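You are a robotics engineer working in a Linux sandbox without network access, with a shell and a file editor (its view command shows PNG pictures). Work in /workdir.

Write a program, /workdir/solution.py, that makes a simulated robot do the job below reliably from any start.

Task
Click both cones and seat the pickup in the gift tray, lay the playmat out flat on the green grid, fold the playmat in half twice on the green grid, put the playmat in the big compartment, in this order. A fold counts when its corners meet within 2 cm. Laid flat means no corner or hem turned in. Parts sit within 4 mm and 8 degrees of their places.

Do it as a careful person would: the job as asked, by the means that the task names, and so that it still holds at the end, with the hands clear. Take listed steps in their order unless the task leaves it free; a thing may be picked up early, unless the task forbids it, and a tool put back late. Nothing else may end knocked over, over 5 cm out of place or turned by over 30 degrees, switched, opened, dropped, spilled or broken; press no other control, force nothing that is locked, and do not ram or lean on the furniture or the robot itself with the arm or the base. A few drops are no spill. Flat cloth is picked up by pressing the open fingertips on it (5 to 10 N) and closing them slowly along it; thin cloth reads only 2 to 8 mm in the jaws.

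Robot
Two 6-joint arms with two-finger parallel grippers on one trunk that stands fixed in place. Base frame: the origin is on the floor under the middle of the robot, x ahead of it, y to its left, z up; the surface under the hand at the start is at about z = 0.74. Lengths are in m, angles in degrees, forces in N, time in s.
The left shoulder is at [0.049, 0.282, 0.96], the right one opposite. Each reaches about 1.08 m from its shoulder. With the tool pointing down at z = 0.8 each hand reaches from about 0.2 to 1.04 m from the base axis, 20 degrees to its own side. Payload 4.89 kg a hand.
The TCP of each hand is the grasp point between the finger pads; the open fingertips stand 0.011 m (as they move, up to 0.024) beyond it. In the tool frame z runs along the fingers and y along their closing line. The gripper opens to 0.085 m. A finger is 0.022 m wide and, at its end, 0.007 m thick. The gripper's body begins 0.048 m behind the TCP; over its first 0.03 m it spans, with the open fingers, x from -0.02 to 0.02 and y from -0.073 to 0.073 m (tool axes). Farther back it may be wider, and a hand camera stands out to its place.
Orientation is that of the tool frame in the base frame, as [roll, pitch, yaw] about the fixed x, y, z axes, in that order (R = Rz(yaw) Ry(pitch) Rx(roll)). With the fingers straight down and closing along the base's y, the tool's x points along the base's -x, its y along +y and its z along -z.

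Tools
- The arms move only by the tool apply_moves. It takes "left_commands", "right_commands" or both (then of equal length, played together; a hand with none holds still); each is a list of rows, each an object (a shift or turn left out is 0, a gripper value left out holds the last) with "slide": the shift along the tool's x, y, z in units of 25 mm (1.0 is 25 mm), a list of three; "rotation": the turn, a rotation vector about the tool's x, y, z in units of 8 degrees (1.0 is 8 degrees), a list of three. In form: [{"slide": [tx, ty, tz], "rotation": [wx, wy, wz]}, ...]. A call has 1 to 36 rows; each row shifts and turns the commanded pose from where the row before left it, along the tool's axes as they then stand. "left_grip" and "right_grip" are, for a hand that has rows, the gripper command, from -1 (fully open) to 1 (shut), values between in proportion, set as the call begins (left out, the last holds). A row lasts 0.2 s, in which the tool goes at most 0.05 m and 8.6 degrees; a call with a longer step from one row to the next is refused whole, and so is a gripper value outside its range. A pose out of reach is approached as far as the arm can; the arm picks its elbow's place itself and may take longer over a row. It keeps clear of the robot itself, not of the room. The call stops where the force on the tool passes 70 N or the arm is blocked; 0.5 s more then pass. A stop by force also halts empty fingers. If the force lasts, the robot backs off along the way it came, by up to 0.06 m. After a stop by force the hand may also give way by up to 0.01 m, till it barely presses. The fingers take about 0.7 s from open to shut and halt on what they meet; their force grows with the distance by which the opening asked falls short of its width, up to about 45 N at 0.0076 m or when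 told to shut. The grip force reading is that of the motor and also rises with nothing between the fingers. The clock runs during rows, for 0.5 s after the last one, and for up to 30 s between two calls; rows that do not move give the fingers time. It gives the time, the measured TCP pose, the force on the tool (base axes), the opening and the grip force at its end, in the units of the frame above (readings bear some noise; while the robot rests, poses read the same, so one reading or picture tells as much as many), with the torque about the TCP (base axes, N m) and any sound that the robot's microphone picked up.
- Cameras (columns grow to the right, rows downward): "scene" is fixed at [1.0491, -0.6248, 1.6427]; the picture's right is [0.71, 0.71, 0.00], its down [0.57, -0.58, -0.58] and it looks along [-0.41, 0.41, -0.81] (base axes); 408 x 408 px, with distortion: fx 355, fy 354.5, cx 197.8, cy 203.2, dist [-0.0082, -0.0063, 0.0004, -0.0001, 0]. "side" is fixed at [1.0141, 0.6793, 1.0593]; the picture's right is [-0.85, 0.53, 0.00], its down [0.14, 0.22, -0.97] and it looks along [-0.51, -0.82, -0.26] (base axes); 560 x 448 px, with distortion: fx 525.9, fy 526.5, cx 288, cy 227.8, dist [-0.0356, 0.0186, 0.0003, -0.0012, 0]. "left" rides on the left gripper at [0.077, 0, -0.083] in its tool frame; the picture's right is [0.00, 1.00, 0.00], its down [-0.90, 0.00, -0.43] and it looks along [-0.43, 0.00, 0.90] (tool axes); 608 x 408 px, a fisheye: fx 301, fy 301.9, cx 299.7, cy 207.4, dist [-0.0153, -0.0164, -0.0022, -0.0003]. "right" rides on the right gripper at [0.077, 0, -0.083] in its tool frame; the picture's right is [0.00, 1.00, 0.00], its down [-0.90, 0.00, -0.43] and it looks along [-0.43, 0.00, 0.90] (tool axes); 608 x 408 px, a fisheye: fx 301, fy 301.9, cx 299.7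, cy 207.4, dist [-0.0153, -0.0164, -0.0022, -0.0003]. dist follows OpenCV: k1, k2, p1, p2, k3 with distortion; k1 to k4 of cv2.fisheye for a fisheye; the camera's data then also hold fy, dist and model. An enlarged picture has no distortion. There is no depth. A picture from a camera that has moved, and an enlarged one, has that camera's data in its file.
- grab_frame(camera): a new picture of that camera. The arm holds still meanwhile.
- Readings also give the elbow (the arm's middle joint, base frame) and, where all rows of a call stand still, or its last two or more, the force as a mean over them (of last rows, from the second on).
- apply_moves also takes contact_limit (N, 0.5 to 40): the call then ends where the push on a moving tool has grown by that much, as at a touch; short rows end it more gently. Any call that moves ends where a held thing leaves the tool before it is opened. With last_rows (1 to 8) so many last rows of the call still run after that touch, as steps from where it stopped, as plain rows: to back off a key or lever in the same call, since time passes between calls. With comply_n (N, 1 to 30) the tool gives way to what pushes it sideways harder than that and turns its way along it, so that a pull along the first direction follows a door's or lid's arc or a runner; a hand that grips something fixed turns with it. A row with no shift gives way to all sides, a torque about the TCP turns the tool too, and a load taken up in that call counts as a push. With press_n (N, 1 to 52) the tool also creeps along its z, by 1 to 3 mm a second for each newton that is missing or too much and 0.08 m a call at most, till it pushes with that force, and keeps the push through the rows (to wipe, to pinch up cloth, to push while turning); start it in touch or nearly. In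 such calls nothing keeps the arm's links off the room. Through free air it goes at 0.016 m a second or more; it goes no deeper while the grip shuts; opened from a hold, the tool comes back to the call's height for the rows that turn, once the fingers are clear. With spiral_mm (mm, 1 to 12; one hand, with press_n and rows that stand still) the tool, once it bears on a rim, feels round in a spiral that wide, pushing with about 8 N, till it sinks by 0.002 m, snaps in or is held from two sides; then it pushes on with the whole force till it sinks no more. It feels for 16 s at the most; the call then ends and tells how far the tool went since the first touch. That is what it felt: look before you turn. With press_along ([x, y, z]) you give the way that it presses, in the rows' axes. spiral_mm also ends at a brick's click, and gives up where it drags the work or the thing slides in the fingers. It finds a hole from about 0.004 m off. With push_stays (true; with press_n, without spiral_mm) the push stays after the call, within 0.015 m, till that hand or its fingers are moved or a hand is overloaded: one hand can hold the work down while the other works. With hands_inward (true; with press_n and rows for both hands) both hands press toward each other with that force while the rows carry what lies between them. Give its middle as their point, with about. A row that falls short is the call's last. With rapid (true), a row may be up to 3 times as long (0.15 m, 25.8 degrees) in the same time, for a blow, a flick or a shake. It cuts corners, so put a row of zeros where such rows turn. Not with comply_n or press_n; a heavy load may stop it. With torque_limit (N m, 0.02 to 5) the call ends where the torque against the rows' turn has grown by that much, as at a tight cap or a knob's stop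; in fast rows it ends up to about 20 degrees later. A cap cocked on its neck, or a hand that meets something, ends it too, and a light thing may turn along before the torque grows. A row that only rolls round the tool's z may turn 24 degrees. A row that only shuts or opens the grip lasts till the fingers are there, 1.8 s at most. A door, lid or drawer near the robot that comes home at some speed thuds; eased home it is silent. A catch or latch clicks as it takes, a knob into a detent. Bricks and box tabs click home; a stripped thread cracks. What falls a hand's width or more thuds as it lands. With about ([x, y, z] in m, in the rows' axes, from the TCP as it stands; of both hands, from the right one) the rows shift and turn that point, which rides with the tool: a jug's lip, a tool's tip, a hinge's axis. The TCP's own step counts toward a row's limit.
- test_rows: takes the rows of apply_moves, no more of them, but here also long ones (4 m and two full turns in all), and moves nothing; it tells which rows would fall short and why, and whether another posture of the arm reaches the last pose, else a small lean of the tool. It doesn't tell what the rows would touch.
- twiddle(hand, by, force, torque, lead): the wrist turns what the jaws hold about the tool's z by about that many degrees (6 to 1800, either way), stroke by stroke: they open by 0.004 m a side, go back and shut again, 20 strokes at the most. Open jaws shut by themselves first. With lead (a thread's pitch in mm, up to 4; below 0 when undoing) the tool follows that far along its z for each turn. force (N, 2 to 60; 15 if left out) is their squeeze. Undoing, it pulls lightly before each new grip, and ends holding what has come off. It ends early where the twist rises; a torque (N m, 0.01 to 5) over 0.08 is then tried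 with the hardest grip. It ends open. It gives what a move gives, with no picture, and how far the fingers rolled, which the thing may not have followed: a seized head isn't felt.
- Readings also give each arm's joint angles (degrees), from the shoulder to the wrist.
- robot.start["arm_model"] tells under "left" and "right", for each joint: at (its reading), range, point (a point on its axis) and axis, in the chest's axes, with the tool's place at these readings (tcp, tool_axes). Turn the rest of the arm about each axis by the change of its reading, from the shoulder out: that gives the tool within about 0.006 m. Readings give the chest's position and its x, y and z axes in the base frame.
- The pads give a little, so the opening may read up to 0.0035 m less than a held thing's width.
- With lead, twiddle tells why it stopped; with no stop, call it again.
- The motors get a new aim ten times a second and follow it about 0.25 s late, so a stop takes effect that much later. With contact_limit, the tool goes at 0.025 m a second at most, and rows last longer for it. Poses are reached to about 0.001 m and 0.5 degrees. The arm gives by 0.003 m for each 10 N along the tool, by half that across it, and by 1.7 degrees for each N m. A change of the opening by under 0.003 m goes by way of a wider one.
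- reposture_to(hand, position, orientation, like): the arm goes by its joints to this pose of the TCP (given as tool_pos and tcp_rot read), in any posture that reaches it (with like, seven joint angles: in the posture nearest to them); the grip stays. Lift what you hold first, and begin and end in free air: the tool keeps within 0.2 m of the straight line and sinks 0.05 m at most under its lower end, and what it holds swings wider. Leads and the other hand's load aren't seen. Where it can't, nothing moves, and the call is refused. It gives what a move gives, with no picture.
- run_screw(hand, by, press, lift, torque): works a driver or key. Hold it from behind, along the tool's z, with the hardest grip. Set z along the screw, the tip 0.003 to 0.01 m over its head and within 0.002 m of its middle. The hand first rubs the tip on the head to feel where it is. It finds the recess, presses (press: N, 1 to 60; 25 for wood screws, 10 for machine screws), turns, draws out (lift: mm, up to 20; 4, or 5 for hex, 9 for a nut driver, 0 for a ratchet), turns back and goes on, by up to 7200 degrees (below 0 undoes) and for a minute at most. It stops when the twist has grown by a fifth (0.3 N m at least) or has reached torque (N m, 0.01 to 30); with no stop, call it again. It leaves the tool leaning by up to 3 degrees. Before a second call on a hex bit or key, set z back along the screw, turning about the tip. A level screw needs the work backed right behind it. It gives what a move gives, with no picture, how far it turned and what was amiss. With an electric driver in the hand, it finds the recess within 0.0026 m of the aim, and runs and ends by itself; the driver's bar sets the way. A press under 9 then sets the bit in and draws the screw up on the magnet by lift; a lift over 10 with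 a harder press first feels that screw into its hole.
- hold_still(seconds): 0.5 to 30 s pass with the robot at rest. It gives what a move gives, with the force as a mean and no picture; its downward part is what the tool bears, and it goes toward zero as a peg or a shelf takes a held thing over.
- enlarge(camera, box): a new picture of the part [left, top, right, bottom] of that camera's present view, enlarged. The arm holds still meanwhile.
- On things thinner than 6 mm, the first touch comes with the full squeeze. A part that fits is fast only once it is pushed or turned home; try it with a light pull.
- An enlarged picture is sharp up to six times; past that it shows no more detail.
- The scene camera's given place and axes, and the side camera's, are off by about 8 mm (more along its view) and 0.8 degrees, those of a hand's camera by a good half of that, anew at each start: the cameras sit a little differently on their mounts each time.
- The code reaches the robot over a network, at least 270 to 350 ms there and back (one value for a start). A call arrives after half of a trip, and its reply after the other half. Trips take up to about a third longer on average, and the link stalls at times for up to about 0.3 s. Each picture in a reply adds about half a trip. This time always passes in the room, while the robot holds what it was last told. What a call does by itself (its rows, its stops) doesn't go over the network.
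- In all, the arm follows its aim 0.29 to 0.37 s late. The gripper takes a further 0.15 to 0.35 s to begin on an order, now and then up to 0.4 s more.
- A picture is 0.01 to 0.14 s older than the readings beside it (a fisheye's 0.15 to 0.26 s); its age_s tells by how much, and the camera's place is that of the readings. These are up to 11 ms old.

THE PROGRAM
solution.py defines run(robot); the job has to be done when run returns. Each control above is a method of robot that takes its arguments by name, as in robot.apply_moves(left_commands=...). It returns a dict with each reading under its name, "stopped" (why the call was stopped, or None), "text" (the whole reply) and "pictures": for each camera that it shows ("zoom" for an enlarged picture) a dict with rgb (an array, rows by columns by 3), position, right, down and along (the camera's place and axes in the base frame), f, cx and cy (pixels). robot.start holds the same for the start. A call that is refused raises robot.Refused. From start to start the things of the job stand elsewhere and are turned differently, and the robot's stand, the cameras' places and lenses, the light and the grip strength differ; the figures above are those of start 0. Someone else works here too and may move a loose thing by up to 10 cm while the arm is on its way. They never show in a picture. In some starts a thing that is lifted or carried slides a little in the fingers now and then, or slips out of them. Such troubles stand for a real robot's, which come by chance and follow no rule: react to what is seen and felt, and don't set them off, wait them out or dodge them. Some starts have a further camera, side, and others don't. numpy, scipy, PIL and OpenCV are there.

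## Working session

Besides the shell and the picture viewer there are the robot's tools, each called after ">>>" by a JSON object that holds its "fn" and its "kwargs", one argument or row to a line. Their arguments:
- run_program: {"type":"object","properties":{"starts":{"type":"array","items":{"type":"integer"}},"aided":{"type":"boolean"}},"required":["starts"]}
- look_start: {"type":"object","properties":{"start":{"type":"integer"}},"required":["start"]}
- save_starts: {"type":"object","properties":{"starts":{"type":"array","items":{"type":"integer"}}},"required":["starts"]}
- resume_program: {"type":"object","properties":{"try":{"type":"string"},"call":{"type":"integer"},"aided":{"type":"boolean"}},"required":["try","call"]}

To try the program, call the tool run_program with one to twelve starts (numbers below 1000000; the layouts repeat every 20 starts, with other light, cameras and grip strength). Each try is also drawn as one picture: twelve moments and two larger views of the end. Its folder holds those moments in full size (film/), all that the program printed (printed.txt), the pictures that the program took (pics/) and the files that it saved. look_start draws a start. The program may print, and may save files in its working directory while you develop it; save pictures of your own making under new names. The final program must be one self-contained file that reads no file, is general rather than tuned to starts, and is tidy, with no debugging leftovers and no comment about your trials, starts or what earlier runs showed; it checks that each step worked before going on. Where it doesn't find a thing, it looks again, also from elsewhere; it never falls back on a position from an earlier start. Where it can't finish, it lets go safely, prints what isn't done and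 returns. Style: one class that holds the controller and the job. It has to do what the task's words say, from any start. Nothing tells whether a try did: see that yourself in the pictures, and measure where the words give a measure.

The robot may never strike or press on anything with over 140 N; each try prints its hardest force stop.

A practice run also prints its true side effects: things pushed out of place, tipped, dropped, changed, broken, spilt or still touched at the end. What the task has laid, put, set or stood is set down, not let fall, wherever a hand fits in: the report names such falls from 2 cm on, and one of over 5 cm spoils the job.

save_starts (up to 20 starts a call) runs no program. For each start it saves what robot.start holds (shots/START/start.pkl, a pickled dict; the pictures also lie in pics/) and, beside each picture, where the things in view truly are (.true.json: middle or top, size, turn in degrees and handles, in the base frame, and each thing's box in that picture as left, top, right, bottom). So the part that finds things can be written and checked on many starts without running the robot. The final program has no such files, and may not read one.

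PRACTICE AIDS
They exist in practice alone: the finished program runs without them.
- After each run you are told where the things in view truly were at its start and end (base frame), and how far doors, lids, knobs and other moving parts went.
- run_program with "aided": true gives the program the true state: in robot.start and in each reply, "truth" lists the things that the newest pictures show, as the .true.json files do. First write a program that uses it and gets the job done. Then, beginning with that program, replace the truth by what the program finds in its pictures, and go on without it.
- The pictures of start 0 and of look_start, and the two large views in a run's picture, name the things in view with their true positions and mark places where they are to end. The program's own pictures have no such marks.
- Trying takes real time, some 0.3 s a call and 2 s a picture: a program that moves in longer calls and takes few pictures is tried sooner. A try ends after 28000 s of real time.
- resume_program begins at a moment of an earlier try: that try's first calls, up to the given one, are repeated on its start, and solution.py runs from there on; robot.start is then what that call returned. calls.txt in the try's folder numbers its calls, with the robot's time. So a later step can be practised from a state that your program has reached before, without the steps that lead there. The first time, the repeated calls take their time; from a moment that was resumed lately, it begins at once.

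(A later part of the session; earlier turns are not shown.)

```bash
cd /workdir; cat src/b_motion.py
```

```text
class GiftSetPacker:
    """The controller of both arms and their cameras, and the job that they do."""

    def __init__(self, robot):
        self.robot = robot
        self.reading = robot.start
        self.mount = {hand: np.zeros(6) for hand in HANDS}
        self.gain = {hand: np.ones(3) for hand in HANDS}
        self.camera = {}
        chest = np.array(robot.start['chest position'])
        self.base = {hand: chest + robot.start['arm_model'][hand]['point'][0] for hand in HANDS}
        self.aim = {hand: self.measured(hand) for hand in HANDS}
        self.grid = None
        self.tray = None
        self.loose = {}
        self.seated = []

    # ------------------------------------------------------------------ arms

    def measured(self, hand):
        turn = Rotation.from_euler('xyz', self.reading[hand + '_tcp_rot'], degrees=True)
        now = pose_of(self.reading[hand + '_tool_pos'], turn)
        now[3] = self.easiest_yaw(hand, now) + wrap(now[3] - self.easiest_yaw(hand, now))
        return now

    def width(self, hand):
        return self.reading[hand + '_gripper_width']

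    def wrist(self, hand, p):
        """Where the wrist's middle joint is at this pose, and the level direction of the arm's plane."""
        fingers = attitude(p).apply([0, 0, 1])
        flange = p[:3] - 0.242 * fingers
        span = flange - self.base[hand]
        ahead = np.append(heading(bearing(span) + SIDE[hand] * math.degrees(math.asin(min(0.134 / norm(span[:2]), 1)))), 0)
        link = np.cross(fingers, [-ahead[1], ahead[0], 0])
        return flange - 0.1 * link / norm(link), ahead

    def slack(self, hand, p):
        """How much farther the arm could stretch at this pose (below 0: out of reach)."""
        joint, ahead = self.wrist(hand, p)
        span = joint - self.base[hand]
        return 0.812 - math.hypot(span @ ahead, span[2])

    def easiest_yaw(self, hand, p):
        return bearing(p[:2] - self.base[hand][:2]) + 10 * SIDE[hand]

    def can_turn(self, hand, p):
        return abs(p[3] - self.easiest_yaw(hand, p)) < 160

    def eased(self, hand, p):
        """The pose with the fingers leaning, about their tips, away from the arm's base as far as the reach needs."""
        for lean in range(0, 41, 2):
            eased = leaning(p, bearing(p[:2] - self.base[hand][:2]), lean)
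            if self.slack(hand, eased) > 0.012:
                break
        return eased

    def clearance(self, poses):
        """The gap between the two hands and wrists at these poses (hand -> pose)."""
        balls = []
        for hand, p in poses.items():
            middles, radii = gripper_balls(p)
            joint, ahead = self.wrist(hand, p)
            outward = SIDE[hand] * np.array([-ahead[1], ahead[0], 0])
            links = [(joint + middles[-2]) / 2, joint - 0.02 * outward, joint + 0.04 * outward, joint + 0.1 * outward]
            balls.append((np.vstack([middles, links]), np.append(radii, [0.043] * 4)))
        (a, r), (b, s) = balls
        return (norm(a[:, None] - b) - r[:, None] - s).min()

    def margin(self, steps):
        """The least room, in reach and between the hands, over a list of poses (hand -> pose); below 0 they can't be taken."""
        room = [self.slack(hand, p) if self.can_turn(hand, p) else -1 for step in steps for hand, p in step.items()]
        return min(room + [self.clearance(step) for step in steps if len(step) == 2])

    def send(self, paths, grips=None, **options):
        """Plays one call: paths holds for each hand the poses at which its rows end."""
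        for hand, path in paths.items():
            rows = []
            for a, b in zip([self.aim[hand], *path], path):
                back = attitude(a).inv()
                rows.append({'slide': (back.apply(b[:3] - a[:3]) / 0.025).tolist(),
                             'rotation': ((back * attitude(b)).as_rotvec(degrees=True) / 8).round(9).tolist()})
            options[hand + '_commands'] = rows
            if grips and hand in grips:
                options[hand + '_grip'] = float(np.clip(1 - 2 * grips[hand] / OPEN, -1, 1))
        self.reading = self.robot.apply_moves(**options)
        arrived = not self.reading['stopped']
        for hand, path in paths.items():
            now = self.measured(hand)
            lost = self.reading['stopped'] or 'press_n' in options or norm(now[:3] - path[-1][:3]) > 0.025
            self.aim[hand] = now if lost else path[-1]
            arrived = arrived and not lost
        return arrived

    def move(self, routes, speed=0.22, grips=None, settle=0, **options):
        """Takes the hands together through their waypoints (routes: hand -> poses); tells whether they got there."""
        paths = {hand: [] for hand in routes}
        here = {hand: self.aim[hand] for hand in routes}
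        for leg in zip(*routes.values()):
            goal = dict(zip(routes, leg))
            change = [goal[hand] - here[hand] for hand in routes]
            count = max(math.ceil(max(norm(d[:3]) / (0.2 * speed), (abs(d[3]) + norm(d[4:])) / 8.4, 1e-6)) for d in change)
            for hand in routes:
                paths[hand] += list(np.linspace(here[hand], goal[hand], count + 1)[1:])
            here = goal
        paths = {hand: path + path[-1:] * settle for hand, path in paths.items()}
        for first in range(0, len(next(iter(paths.values()))), 36):
            if not self.send({hand: path[first:first + 36] for hand, path in paths.items()}, grips, **options):
                return False
            grips = None
        if settle >= 2:
            self.aim.update({hand: self.measured(hand) for hand in routes})
        return True

    def follow(self, steps, **options):
        """Takes the hands through a list of poses (hand -> pose)."""
        return self.move({hand: [step[hand] for step in steps] for hand in steps[0]}, **options)

    def go(self, hand, *route, grip=None, **options):
        return self.move({hand: route}, grips=None if grip is None else {hand: grip}, **options)

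    def home_in(self, hand, goal):
        """A short, exact move: goes on till the measured place is within half a millimetre of the goal."""
        for _ in range(3):
            self.go(hand, goal, speed=0.06, settle=2)
            if norm(self.measured(hand)[:2] - goal[:2]) < 0.0005:
                break

    def heard(self, sound):
        return any(line.startswith('heard') and sound in line for line in self.reading['text'].splitlines())

    def raised(self, hand, by):
        return self.aim[hand] + [0, 0, by, 0, 0, 0]

    def rest(self, hands, rows=1, grip=None, **options):
        grips = None if grip is None else dict.fromkeys(hands, grip)
        return self.send({hand: [self.aim[hand]] * rows for hand in hands}, grips, **options)

    def route(self, hand, goal, height=TRAVEL):
        """Waypoints to a goal: up to a safe height, across and down."""
        up, over = self.aim[hand].copy(), goal.copy()
        up[2], over[2] = max(up[2], height), max(over[2], height)
        return [up, over, goal]

    def travel(self, goals, height=TRAVEL, **options):
        """Takes hands over all things to their goals (hand -> pose); a lone hand first has the other make way."""
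        if len(goals) == 1:
            self.make_way(*next(iter(goals.items())))
        for _ in range(3):
            if self.move({hand: self.route(hand, goal, height) for hand, goal in goals.items()}, **options):
                return
        require(False, 'an arm could not get where it had to go')

    def parking(self, hand):
        return pose((0.42, 0.50 * SIDE[hand]), TABLE + 0.28)

    def make_way(self, hand, goal):
        other = 'left' if hand == 'right' else 'right'
        farthest = min(SIDE[hand] * goal[1], SIDE[hand] * self.aim[hand][1])
        if SIDE[hand] * self.aim[other][1] > farthest - 0.36:
            aside = self.parking(other)
            aside[1] = SIDE[other] * max(0.50, 0.38 - farthest)
            self.go(other, *self.route(other, aside))

    def feel_down(self, hand, depth, force=3.0, speed=0.02):
        """Lowers the hand by depth at the most; tells whether it touched something on the way."""
        self.go(hand, self.raised(hand, -depth), speed=speed, contact_limit=force)
        return bool(self.reading['stopped'])

    # --------------------------------------------------------------- cameras

    def mounted(self, pic, mount):
        """The picture with its camera's place corrected by a shift and turn in the camera's own axes."""
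        return dict(pic, position=pic['given_position'] + pic['given_axes'] @ mount[:3],
                    axes=pic['given_axes'] @ Rotation.from_rotvec(mount[3:]).as_matrix())

    def develop(self, hand, raw):
        rgb = np.clip(raw['rgb'] * (self.gain[hand] / 255), 0, 1).astype(np.float32)
        fisheye = raw.get('model') == 'fisheye'
        pic = {'hand': hand, 'rgb': rgb,
               'hsv': cv2.cvtColor(cv2.GaussianBlur(rgb, (0, 0), 0.7), cv2.COLOR_RGB2HSV),
               'given_position': np.array(raw['position'], float),
               'given_axes': Rotation.from_matrix(np.stack([raw['right'], raw['down'], raw['along']], 1)).as_matrix(),
               'focus': np.array([raw['f'], raw.get('fy', raw['f'])]), 'centre': np.array([raw['cx'], raw['cy']]),
               'dist': np.array(raw['dist']) if fisheye else None}
        pic = self.mounted(pic, self.mount[hand])
        pic['hidden'] = self.hidden(hand, pic)
        return pic

    def hidden(self, hand, pic):
        """The pixels in which the gripper, or the edge of the view, may hide something."""
        mask = np.ones(pic['rgb'].shape[:2], bool)
        mask[2:-2, 2:-2] = False
        if pic['dist'] is not None:
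            v, u = np.indices(mask.shape)
            mask[np.hypot(u - pic['centre'][0], v - pic['centre'][1]) > 0.96 * pic['focus'][0]] = True
        now = self.measured(hand)
        for piece in gripper_blocks(self.width(hand)):
            points = np.vstack([piece + (other - piece) * share for other in piece for share in (0, 0.25, 0.5)])
            mask |= silhouette(pic, now[:3] + attitude(now).apply(points))
        return grown(mask, 4)

    def look(self, hand):
        return self.develop(hand, self.robot.grab_frame(camera=hand)['pictures'][hand])

    def zoom(self, hand, point, radius):
        """An enlarged picture of what lies within radius of a point."""
        now, view = self.measured(hand), self.mounted(self.camera[hand], self.mount[hand])
        view.update(position=now[:3] + attitude(now).apply(view['position']), axes=attitude(now).as_matrix() @ view['axes'])
        half = float(np.clip(view['focus'][0] * radius / norm(point - view['position']), 40, 170))
        u, v = np.clip(project(view, point), half, view['size'] - half)
        reply = self.robot.enlarge(camera=hand, box=[int(u - half), int(v - half), int(u + half), int(v + half)])
        return self.develop(hand, reply['pictures']['zoom'])

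    def set_up_cameras(self):
        """Notes how each camera rides on its hand, and sets its colour gains so that the table top comes out grey."""
        table = at_height(lattice(np.array([0.75, 0, 0]), (0.5, 1.6), 0.005), TABLE)
        for hand in HANDS:
            pic = self.develop(hand, self.robot.start['pictures'][hand])
            rgb = sample(pic, pic['rgb'], table)[sample(pic, pic['hidden'], table) == 0]
            white = np.median(rgb[rgb.min(1) >= np.percentile(rgb.min(1), 75)], 0)
            self.gain[hand] = white.min() / white
            back = attitude(self.aim[hand]).inv()
            self.camera[hand] = {'given_position': back.apply(pic['given_position'] - self.aim[hand][:3]),
                                 'given_axes': back.as_matrix() @ pic['given_axes'], 'size': np.array(pic['rgb'].shape[1::-1]),
                                 **{key: pic[key] for key in ('focus', 'centre', 'dist')}}
        return [self.develop(hand, self.robot.start['pictures'][hand]) for hand in HANDS]
```

```bash
cd /workdir; cat src/c_survey.py
```

```text
    # ---------------------------------------------------------------- survey

    def find_grid(self, pics):
        """Middle and turn of the green grid, from its colour."""
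        points = lattice(np.array([0.7, 0, 0]), (1.0, 1.6), 0.004)
        green = np.any([sample(pic, colour(pic, 'teal'), at_height(points, TABLE)) > 0.5 for pic in pics], 0)
        found = patches(grown(shrunk(green, 2), 2), 6, 2000)
        if not found:
            return None
        middle, size, yaw = cv2.minAreaRect(points[found[0]].astype(np.float32))
        if abs(wrap(yaw, 180)) > 45:
            size, yaw = size[::-1], yaw + 90
        return np.array([*middle, wrap(yaw, 180)]) if np.abs(size - GRID).max() < 0.04 else None

    def grid_marks(self, pic):
        """Points on the grid's inner lines, as rows of: pixel, the grid axis across the line, the line's offset."""
        step = 0.0005
        points = at_height(lattice(self.grid, GRID, step), TABLE)
        green = shrunk(sample(pic, colour(pic, 'teal'), points) > 0.5, 6)
        light = np.log(sample(pic, pic['rgb'].sum(-1), points) + 0.05)
        marks = []
        for axis, cells in enumerate(GRID_CELLS):
            flip = (lambda a: a.swapaxes(0, axis))
            ridge, usable, where = -ndimage.gaussian_filter(flip(light), (2, 5), order=(2, 0)), flip(green), flip(points)
            for line, j in itertools.product(range(1, cells), range(30, ridge.shape[1] - 30, 24)):
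                first = round((len(ridge) - 1) * line / cells) - 36
                profile = ridge[first:first + 73, j]
                i = int(np.argmax(profile))
                if usable[first:first + 73, j].all() and 0 < i < 72 and profile[i] > 5 * np.median(np.abs(profile)):
                    a, b, c = profile[i - 1:i + 2]
                    p, q = where[first + i, j], where[first + i + 1, j]
                    marks.append([*project(pic, p + (q - p) * (a - c) / (a - 2 * b + c) / 2), axis,
                                  (line / cells - 0.5) * GRID[axis]])
        return np.array(marks).reshape(-1, 4)

    def calibrate(self, pics):
        """Finds both cameras' true mounts and the grid's place, such that all views agree on the grid's lines."""
        marks = [self.grid_marks(pic) for pic in pics]

        def misfit(x):
            errors = [x[:12] / np.tile([0.004] * 3 + [0.008] * 3, 2) * 0.3]
            for pic, m in zip(pics, marks):
                view = self.mounted(pic, x[6 * HANDS.index(pic['hand']):][:6])
                local = turned(on_plane(view, m[:, :2]) - x[12:14], -x[14] * 100)
                errors.append((np.where(m[:, 2] == 0, local[:, 0], local[:, 1]) - m[:, 3]) * 1000)
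            return np.concatenate(errors)

        fit = least_squares(misfit, np.r_[np.zeros(12), self.grid / [1, 1, 100]], loss='soft_l1', f_scale=0.3, x_scale=0.01)
        self.mount = {'left': fit.x[:6], 'right': fit.x[6:12]}
        self.grid = fit.x[12:] * [1, 1, 100]
        self.log('calib', [len(m) for m in marks], np.median(np.abs(fit.fun)).round(3), (fit.x[:12] * 1000).round(1), self.grid.round(4))
        good = [pic['hand'] for pic, m in zip(pics, marks) if len(m) > 40]
        return np.median(np.abs(fit.fun)) < 0.5 and all(good.count(hand) >= 3 for hand in HANDS)

    def sweep(self, stops):
        """Pictures from both hands at each stop (x, the left hand's y, the right hand's y, z, the left hand's yaw)."""
        pics = []
        for x, left, right, z, yaw in stops:
            goals = {'left': pose((x, left), z, yaw), 'right': pose((x, right), z, -yaw)}
            for hand, goal in goals.items():
                while self.slack(hand, goal) < 0.01:
                    goal[:2] += 0.02 * (self.base[hand][:2] - goal[:2])
            self.travel(goals, settle=1, grips=dict.fromkeys(HANDS, OPEN))
            pics += [self.look(hand) for hand in HANDS]
        return pics

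    def survey(self):
        """Finds the grid, calibrates the cameras on it, and finds the gift tray and the parts."""
        pics = self.set_up_cameras()
        for stop in [(0.52, 0.25, -0.25, TABLE + 0.36, 0), (0.65, 0.2, -0.2, TABLE + 0.36, 0), None]:
            self.grid = self.find_grid(pics)
            if self.grid is not None:
                break
            require(stop, 'the green grid was not found')
            pics += self.sweep([stop])
        x, y = self.grid[:2]
        for stops in ([(x, y + 0.17, y - 0.17, TABLE + 0.22, -75), (x - 0.12, y + 0.28, y - 0.24, TABLE + 0.33, 0),
                       (x + 0.02, y + 0.2, y - 0.2, TABLE + 0.22, 40)],
                      [(x - 0.05, y + 0.36, y + 0.02, TABLE + 0.25, -30), (x - 0.05, y - 0.02, y - 0.36, TABLE + 0.25, -30)]):
            pics += self.sweep(stops)
            calibrated = self.calibrate(pics)
            if calibrated:
                break
        require(calibrated, 'the hand cameras could not be calibrated on the grid')
        return [self.mounted(pic, self.mount[pic['hand']]) for pic in pics]

    def search(self, find):
        """Looks over the table from more and more places till find(pictures) gives something."""
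        x, y = self.grid[:2]
        pics = []
        for stop in [(x - 0.08, y + 0.22, y - 0.22, TABLE + 0.33, 0), (x - 0.1, y + 0.45, y - 0.45, TABLE + 0.3, 0),
                     (x + 0.08, y + 0.2, y - 0.2, TABLE + 0.25, 0), (x, y + 0.3, y - 0.3, TABLE + 0.25, -70)]:
            pics += self.sweep([stop])
            found = find(pics)
            if found is not None:
                return found
        return None

    def spot_tray(self, pics):
        """Middle and turn of the gift tray from its blue outline; its -y end is the one with the white insert."""
        fits = []
        for pic in pics:
            for body in patches(colour(pic, 'blue') & ~pic['hidden'], 1, 1500)[:2]:
                mask = ndimage.binary_propagation(body, np.ones((3, 3)), (body | colour(pic, 'bluish')) & ~shrunk(pic['hidden'], 1))
                middle, size, yaw = cv2.minAreaRect(on_plane(pic, outline(mask), TABLE + 0.02).astype(np.float32))
                if min(size) < 0.18 or max(size) > 0.45:
                    continue
                for start in (yaw, yaw + 90):
                    place, turn, misfit = fit_outline(pic, [(mask, TRAY_BOX)], at_height(middle, TABLE), spin(start), (0, 1, 5), 0.001)
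                    frame = np.array([*place[:2], yaw_of(turn)])
                    ends = [sample(pic, mask, at_height(lattice(np.r_[self.in_tray((0, y), frame), frame[2]], (0.2, 0.04), 0.005), INSERT_TOP)).mean()
                            for y in (INSERT_Y, -INSERT_Y)]
                    if abs(ends[0] - ends[1]) > 0.4:
                        fits.append((misfit, frame + [0, 0, 180 * (ends[0] > ends[1])]))
        misfit, frame = min(fits, key=lambda fit: fit[0], default=(1, None))
        return frame if misfit < 0.005 else None

    def in_tray(self, local, frame=None):
        frame = self.tray if frame is None else frame
        return frame[:2] + turned(local, frame[2])

    def fit_insert(self, pic, frame):
        """Refines the tray's frame on the seams and the inner edge of the white insert; None if they don't show."""
        step, inner = 0.00025, INSERT_Y + INSERT_DEPTH / 2
        across = np.arange(-0.006, 0.006, step)
        probes = [((side * POCKET[0] / 2, INSERT_Y + y), 0) for side in (-1, 1) for y in (-0.028, -0.025, -0.022, 0.022, 0.026, 0.03, 0.034)]
        probes += [((x, inner), 1) for x in np.arange(-0.1, 0.101, 0.01)]
        hits = []
        for local, axis in probes:
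            line = local + across[:, None] * np.eye(2)[axis]
            strip = line[:, None] + np.linspace(-0.001, 0.001, 5)[:, None] * np.eye(2)[1 - axis]
            red = np.log(sample(pic, pic['rgb'][..., 0], at_height(self.in_tray(strip, frame), INSERT_TOP)).mean(1) + 0.05)
            signal = ndimage.gaussian_filter1d(red, 2, order=2 - axis, mode='nearest') * (-1 if axis else 1)
            i = int(np.argmax(signal))
            if 3 < i < len(line) - 4 and red[:4].min() > math.log(0.3) and signal[i] > (0.04 if axis else 0.004) and (axis or red[-4:].min() > math.log(0.3)):
                hits.append((self.in_tray(line[i], frame), axis, local[axis]))
        axes = [axis for _, axis, _ in hits]
        if axes.count(0) < 4 or axes.count(1) < 6:
            return None

        def misfit(x):
            return [(turned(point - x[:2], -x[2])[axis] - offset) * 1000 for point, axis, offset in hits]

        fit = least_squares(misfit, frame, loss='cauchy', f_scale=0.3, x_scale=[0.001, 0.001, 0.3])
        agree = np.abs(fit.fun) < 0.6
        self.log('insert', fit.x.round(4), axes.count(0), axes.count(1), agree.mean().round(2))
        return fit.x if all(agree[np.array(axes) == axis].sum() >= 4 for axis in (0, 1)) and agree.mean() > 0.6 else None

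    def part_masks(self, pic, kind, scale):
        """Patches of a picture that may be a cone or the pickup, as lists of masks; scale is in pixels a metre."""
        if kind == 'cone':
            lime = grown(colour(pic, 'lime') & (pic['hsv'][..., 1] > 0.3), 0.004 * scale)
            masks = patches(colour(pic, 'orange'), 0.012 * scale, 8e-5 * scale ** 2)
            return [[m] for m in masks if (m & lime).sum() < 0.5 * m.sum() and np.median(pic['hsv'][m][:, 0]) > 12]
        blue, yellow = colour(pic, 'blue'), colour(pic, 'yellow')
        roofs = patches(shrunk(yellow, 1) & grown(blue, 0.012 * scale), 0.002 * scale, 5e-5 * scale ** 2)
        bodies = patches(blue | yellow, 0.004 * scale, 5e-4 * scale ** 2)
        return [[body, grown(roof, 2) & yellow] for roof in roofs for body in bodies if (body & roof).any()]

    def fit_part(self, pic, kind, masks, level=TABLE, free_height=False):
        """Place, turn and misfit of a cone or the pickup that stands upright at about this level."""
        middle, size, yaw = cv2.minAreaRect(on_plane(pic, outline(masks[0]), level + 0.012).astype(np.float32))
        if max(size) > 0.12:
            return at_height(middle, level), spin(0), 1.0
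        free = (0, 1, 2) if free_height else (0, 1)
        if kind == 'cone':
            return fit_outline(pic, [(masks[0], CONE)], at_height(middle, level), spin(0), free)
        yaw += 90 * (size[0] < size[1])
        return min((fit_outline(pic, list(zip(masks, (PICKUP, ROOF))), at_height(middle, level), spin(start), free + (5,))
                    for start in (yaw, yaw + 180)), key=lambda fit: fit[2])

    def spot_parts(self, pics, kind):
        """Upright cones or pickups on the table, best seen first, as (x, y, yaw)."""
        sightings = []
        for pic in pics:
            scale = pic['focus'][0] / (pic['position'][2] - TABLE) * 0.7
            for masks in self.part_masks(pic, kind, scale):
                place, turn, misfit = self.fit_part(pic, kind, masks)
                slant = norm(place[:2] - pic['position'][:2]) / (pic['position'][2] - TABLE)
                if misfit < 0.003 and slant < 1.3 and -0.25 < place[0] - self.grid[0] < 0.4:
                    sightings.append((misfit + 0.001 * slant, np.array([*place[:2], yaw_of(turn)])))
        found = []
        for score, frame in sorted(sightings, key=lambda s: s[0]):
            if all(norm(frame[:2] - other[:2]) > 0.024 for other in found):
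                found.append(frame)
                self.log('spot', kind, frame.round(3), round(score, 4))
        return found
```

```bash
cd /workdir; cat src/d_parts.py
```

```text
    # ------------------------------------------------------- cones and pickup

    def hover(self, hand, xy, yaw=0.0, z=TABLE + 0.12, grip=OPEN):
        self.travel({hand: pose(xy, z, yaw)}, settle=2, grips={hand: grip})

    def reaches(self, hand, xy):
        return self.slack(hand, pose(xy, TABLE + 0.16)) > 0.004

    def free_grid(self, pics):
        """Points on the grid and how far each is from whatever stands on it, or from its edge."""
        step = 0.004
        points = lattice(self.grid, GRID + 4 * step, step)
        bare = np.any([sample(pic, colour(pic, 'teal'), at_height(points, TABLE)) > 0.5 for pic in pics], 0)
        bare = ndimage.binary_closing(bare) & (outside(self.grid, GRID, points) < 0)
        return points, ndimage.distance_transform_edt(bare) * step

    def floor_under(self, pic, kind, place, turn):
        """The height on which a loose part stands: that of the black toy tray's floor if it is black all round, or the table's."""
        body = silhouette(pic, place + turn.apply(CONE if kind == 'cone' else PICKUP))
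        around = grown(body, 24) & ~grown(body, 10) & ~pic['hidden']
        black = (pic['hsv'][..., 2] < 0.45) & ~colour(pic, 'teal')
        return TABLE + TOY_TRAY_FLOOR * bool((black & around).sum() > 0.6 * around.sum())

    def see_part(self, hand, kind, near, level=None):
        """Place and turn of the upright part closest to near, and the enlarged picture; None if there is none."""
        pic = self.zoom(hand, at_height(near, (level or TABLE) + 0.01), 0.06)
        scale = pic['focus'][0] / (pic['position'][2] - (level or TABLE))
        found = []
        for masks in self.part_masks(pic, kind, scale)[:3]:
            place, turn, misfit = self.fit_part(pic, kind, masks, level or TABLE, free_height=True)
            floor = level or self.floor_under(pic, kind, place, turn)
            self.log('see', kind, place.round(4), round(yaw_of(turn), 1), round(misfit, 5), floor)
            if misfit < 0.0008 and abs(floor + 0.0005 - place[2]) < (0.004 if level else 0.007):
                found.append(self.fit_part(pic, kind, masks, floor)[:2])
        return (*min(found, key=lambda fit: norm(fit[0][:2] - near[:2])), pic) if found else None

    def cone_yaw(self, pic, place):
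        """The turn of the hand that keeps its fingers best clear of what stands round a cone."""
        hue, saturation, value = np.moveaxis(pic['hsv'], -1, 0)
        taken = ~colour(pic, 'teal') & ((saturation > 0.3) | (value < 0.55 * np.percentile(value, 90)))
        taken &= ~grown(silhouette(pic, place + CONE), 8) & ~pic['hidden']

        def cost(yaw):
            fingers = [lattice(np.r_[place[:2] + turned((0, y), yaw), yaw], (0.034, 0.03), 0.002) for y in (-0.03, 0.03)]
            return sample(pic, taken, at_height(np.vstack(fingers), place[2] + 0.02)).mean() + abs(yaw) / 2000

        return min(range(-90, 91, 15), key=cost)

    def pickup_yaws(self, hand, place, turn):
        """The hand's turn for taking the pickup, and the pickup's turn in the pocket: bonnet to the tray's -x if the wrist allows."""
        options = []
        for flip, reverse in itertools.product((0, 180), (180, 0)):
            take, put = wrap(yaw_of(turn) + flip), wrap(self.tray[2] + reverse + flip)
            fits = self.can_turn(hand, pose(place, 0, take)) and self.can_turn(hand, pose(self.slot(0), 0, put))
            options.append((not fits, reverse == 0, abs(take) + abs(put), take, self.tray[2] + reverse))
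        return min(options)[3:]

    def grasp(self, hand, kind, near):
        """Takes the part that stands near a point; gives its place and turn in the tool frame, or None."""
        yaw = 0
        for _ in range(4):
            self.hover(hand, near, yaw)
            seen = self.see_part(hand, kind, near)
            if seen is None or not self.reaches(hand, seen[0]):
                return None
            place, turn, pic = seen
            wanted = self.cone_yaw(pic, place) if kind == 'cone' else self.pickup_yaws(hand, place, turn)[0]
            if norm(place[:2] - near[:2]) < 0.012 and abs(wanted - yaw) < 35:
                break
            near, yaw = place, wanted
        width, opening = (0.014, 0.04) if kind == 'cone' else (0.029, 0.05)
        goal = pose(place, place[2] + 0.013 + tip_length(width), wanted)
        self.go(hand, goal + [0, 0, 0.035, 0, 0, 0], grip=opening, speed=0.15, settle=2)
        self.go(hand, goal, contact_limit=5, settle=1)
        if not self.reading['stopped']:
            self.rest([hand], grip=0)
        self.say('grasp', hand)
        now = self.measured(hand)
        if abs(self.width(hand) - width) > 0.004:
            self.let_go(hand, opening)
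            return None
        back = attitude(now).inv()
        self.go(hand, self.raised(hand, 0.05), speed=0.12, settle=1)
        return self.see_held(hand, kind, (back.apply(place - now[:3]), back * (turn if kind == 'pickup' else spin(wanted)), self.width(hand)))

    def let_go(self, hand, opening):
        self.rest([hand], grip=opening)
        self.go(hand, self.raised(hand, 0.07), speed=0.15)

    def see_held(self, hand, kind, held):
        """How the part now sits in the jaws (place and turn in the tool frame, opening); None if it is gone."""
        if self.width(hand) < 0.005:
            return None
        now = self.measured(hand)
        tool = attitude(now)
        place, turn = now[:3] + tool.apply(held[0]), tool * held[1]
        if kind == 'cone':
            place += turn.apply([0, 0, (self.width(hand) - held[2]) / CONE_TAPER])
        pic = self.zoom(hand, place + [0, 0, 0.012], 0.03 if kind == 'cone' else 0.045)
        if kind == 'cone':
            shapes = [(colour(pic, 'shaded orange'), CONE)]
        else:
            shapes = [(colour(pic, 'blue') | colour(pic, 'yellow'), PICKUP), (colour(pic, 'yellow'), ROOF)]
        for margin in (50, 14):
            near = grown(silhouette(pic, place + turn.apply(shapes[0][1])), margin) & ~shrunk(pic['hidden'], 3)
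            cut = [(grown(shrunk(mask & near, 2), 2), model) for mask, model in shapes]
            if min(mask.sum() for mask, _ in cut) < 300:
                return None
            place, turn, misfit = fit_outline(pic, cut, place, turn, (0, 1, 4), 0.0002)
        new = tool.inv().apply(place - now[:3]), tool.inv() * turn, self.width(hand)
        self.log('held', held[0].round(4), new[0].round(4), (held[1].inv() * new[1]).as_rotvec(degrees=True).round(1), round(misfit, 5))
        return new

    def holding_at(self, held, xy, z, yaw):
        """The hand pose that brings the held part to this place and turn; a lean of a few degrees is left as it is."""
        goal = pose_of(np.zeros(3), spin(yaw) * held[1].inv())
        if norm(goal[4:]) < 3:
            goal[4:] = 0
        goal[:3] = at_height(xy, z) - attitude(goal).apply(held[0])
        return goal

    def held_yaw(self, hand, held):
        return yaw_of(attitude(self.aim[hand]) * held[1])

    def slot(self, x):
        return self.in_tray((x, INSERT_Y))

    def see_insert(self, hand):
        """Renews the tray's frame from close by; if the tray has been moved, finds it anew and says False."""
        frame = self.fit_insert(self.zoom(hand, at_height(self.slot(0), INSERT_TOP), 0.12), self.tray)
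        if frame is not None:
            self.tray = frame
            return True
        back = self.aim[hand][:2] + 0.15 * (self.base[hand][:2] - self.aim[hand][:2])
        self.travel({hand: pose(back, TABLE + 0.27, self.aim[hand][3])}, settle=1)
        frame = self.spot_tray([self.look(hand)])
        if frame is not None:
            self.tray = frame
        return False

    def line_up(self, hand, kind, held, x, yaw, height):
        """Brings the held part to this height over its slot, by sight of both; gives how it is held, or None."""
        for _ in range(4):
            self.travel({hand: self.holding_at(held, self.slot(x), INSERT_TOP + 0.045, yaw())}, TABLE + 0.125, settle=2)
            before = self.slot(x)
            if self.width(hand) < 0.005:
                return None
            if self.see_insert(hand) and norm(self.slot(x) - before) < 0.015:
                break
        else:
            require(False, 'the insert of the gift tray could not be made out')
        self.go(hand, self.holding_at(held, self.slot(x), INSERT_TOP + height + 0.008, yaw()), speed=0.1, settle=2)
        held = self.see_held(hand, kind, held)
        if held is not None:
            self.home_in(hand, self.holding_at(held, self.slot(x), INSERT_TOP + height, yaw()))
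        return held

    def sunk(self, hand, held):
        """How far the held part's foot is below the top of the insert."""
        now = self.measured(hand)
        return INSERT_TOP - now[2] - attitude(now).apply(held[0])[2]

    def click_cone(self, hand, held, x):
        """Pushes the held cone onto its peg; tells whether it clicked."""
        yaw = float(np.clip(self.held_yaw(hand, held), -20, 20))
        for _ in range(3):
            held = self.line_up(hand, 'cone', held, x, lambda: yaw, PEG_HEIGHT + 0.003)
            if held is None:
                return False
            self.feel_down(hand, PEG_HEIGHT + 0.007, force=6, speed=0.012)
            self.say('touch %.4f' % self.sunk(hand, held), hand)
            if not self.heard('snap') and self.sunk(hand, held) < -0.005:
                self.rest([hand], 3, press_n=12, spiral_mm=4)
                self.say('spiral %.4f' % self.sunk(hand, held), hand)
            for force in (16, 28):
                if not self.heard('snap') and self.sunk(hand, held) > -0.007:
                    self.rest([hand], 3, press_n=force)
                    self.say('press %.4f' % self.sunk(hand, held), hand)
            if self.heard('snap') or self.sunk(hand, held) > -0.001:
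                self.let_go(hand, 0.04)
                return True
            self.go(hand, self.raised(hand, 0.03), speed=0.06)
        self.set_down(hand, held, self.free_spot())
        return False

    def seat_pickup(self, hand, held):
        """Lowers the held pickup into its pocket; tells whether it went in."""
        reverse = min((180, 0), key=lambda r: (not self.can_turn(hand, self.holding_at(held, self.slot(0), 0, self.tray[2] + r)), -r))
        for _ in range(3):
            held = self.line_up(hand, 'pickup', held, 0, lambda: self.tray[2] + reverse, 0.003)
            if held is None:
                return False
            self.feel_down(hand, POCKET_DEPTH + 0.006, force=3, speed=0.012)
            self.say('touch %.4f' % self.sunk(hand, held), hand)
            if self.sunk(hand, held) > POCKET_DEPTH / 2:
                self.let_go(hand, 0.045)
                return True
            self.go(hand, self.raised(hand, 0.03), speed=0.06)
        self.set_down(hand, held, self.free_spot())
        return False

    def is_seated(self, hand, kind, x):
        """Looks whether a part sits in its slot."""
        level = INSERT_TOP - (POCKET_DEPTH if kind == 'pickup' else 0)
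        self.hover(hand, self.slot(x), self.aim[hand][3], TABLE + 0.15)
        self.see_insert(hand)
        seen = self.see_part(hand, kind, self.slot(x), level)
        if seen is None:
            return False
        askew = abs(wrap(yaw_of(seen[1]) - self.tray[2], 180)) if kind == 'pickup' else 0
        self.log('seated', kind, (seen[0][:2] - self.slot(x)).round(4), round(askew, 1))
        return norm(seen[0][:2] - self.slot(x)) < 0.0035 and askew < 6

    def free_spot(self):
        """A bare place on the grid that both hands reach."""
        points, room = self.room
        points, room = points[::4, ::4].reshape(-1, 2), room[::4, ::4].ravel()
        room = np.minimum(room, outside(self.tray, TRAY, points))
        usable = [k for k in np.argsort(-room) if all(self.reaches(hand, points[k] + [0.02, 0]) for hand in HANDS)]
        require(usable and room[usable[0]] > 0.04, 'there is no free place to set a part down')
        return points[usable[0]]

    def set_down(self, hand, held, xy):
        """Stands the held part on the table."""
        self.travel({hand: self.holding_at(held, xy, TABLE + 0.015, self.held_yaw(hand, held) - self.aim[hand][3])}, TABLE + 0.125, settle=1)
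        self.feel_down(hand, 0.025)
        self.let_go(hand, 0.05)

    def next_part(self, kind):
        """Where the next loose part of this kind stands; looks round for it if that isn't known."""
        def loose(pics):
            self.room = self.free_grid(pics)
            return [p for p in self.spot_parts(pics, kind) if outside(self.tray, TRAY, p) > 0] or None

        if not self.loose[kind]:
            self.loose[kind] = self.search(loose)
        require(self.loose[kind], f'the {kind} was not found')
        return self.loose[kind].pop(0)

    def pack_part(self, kind, x):
        """Gets a cone or the pickup into the slot at x along the insert."""
        for _ in range(8):
            near = self.next_part(kind)
            able = [hand for hand in HANDS[::-1] if self.reaches(hand, near)]
            require(able, f'the {kind} is out of reach')
            hand = max(able, key=lambda h: min(self.slack(h, pose(p, TABLE + 0.16)) for p in (near, self.slot(x))))
            held = self.grasp(hand, kind, near)
            if held is None:
                self.loose[kind] = []
            elif not self.reaches(hand, self.slot(x)):
                spot = self.free_spot()
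                self.set_down(hand, held, spot)
                self.loose[kind].insert(0, spot)
            elif (self.click_cone(hand, held, x) if kind == 'cone' else self.seat_pickup(hand, held)) and self.is_seated(hand, kind, x):
                return
            else:
                self.loose[kind] = []
        require(False, f'the {kind} could not be put in its place')

    def pack_parts(self):
        pics = self.survey()
        self.room = self.free_grid(pics)
        self.tray = self.spot_tray(pics)
        if self.tray is None:
            self.tray = self.search(self.spot_tray)
        require(self.tray is not None, 'the gift tray was not found')
        self.loose = {kind: self.spot_parts(pics, kind) for kind in ('cone', 'pickup')}
        for kind, x in (('cone', -PEG_X), ('cone', PEG_X), ('pickup', 0)):
            self.pack_part(kind, x)
```

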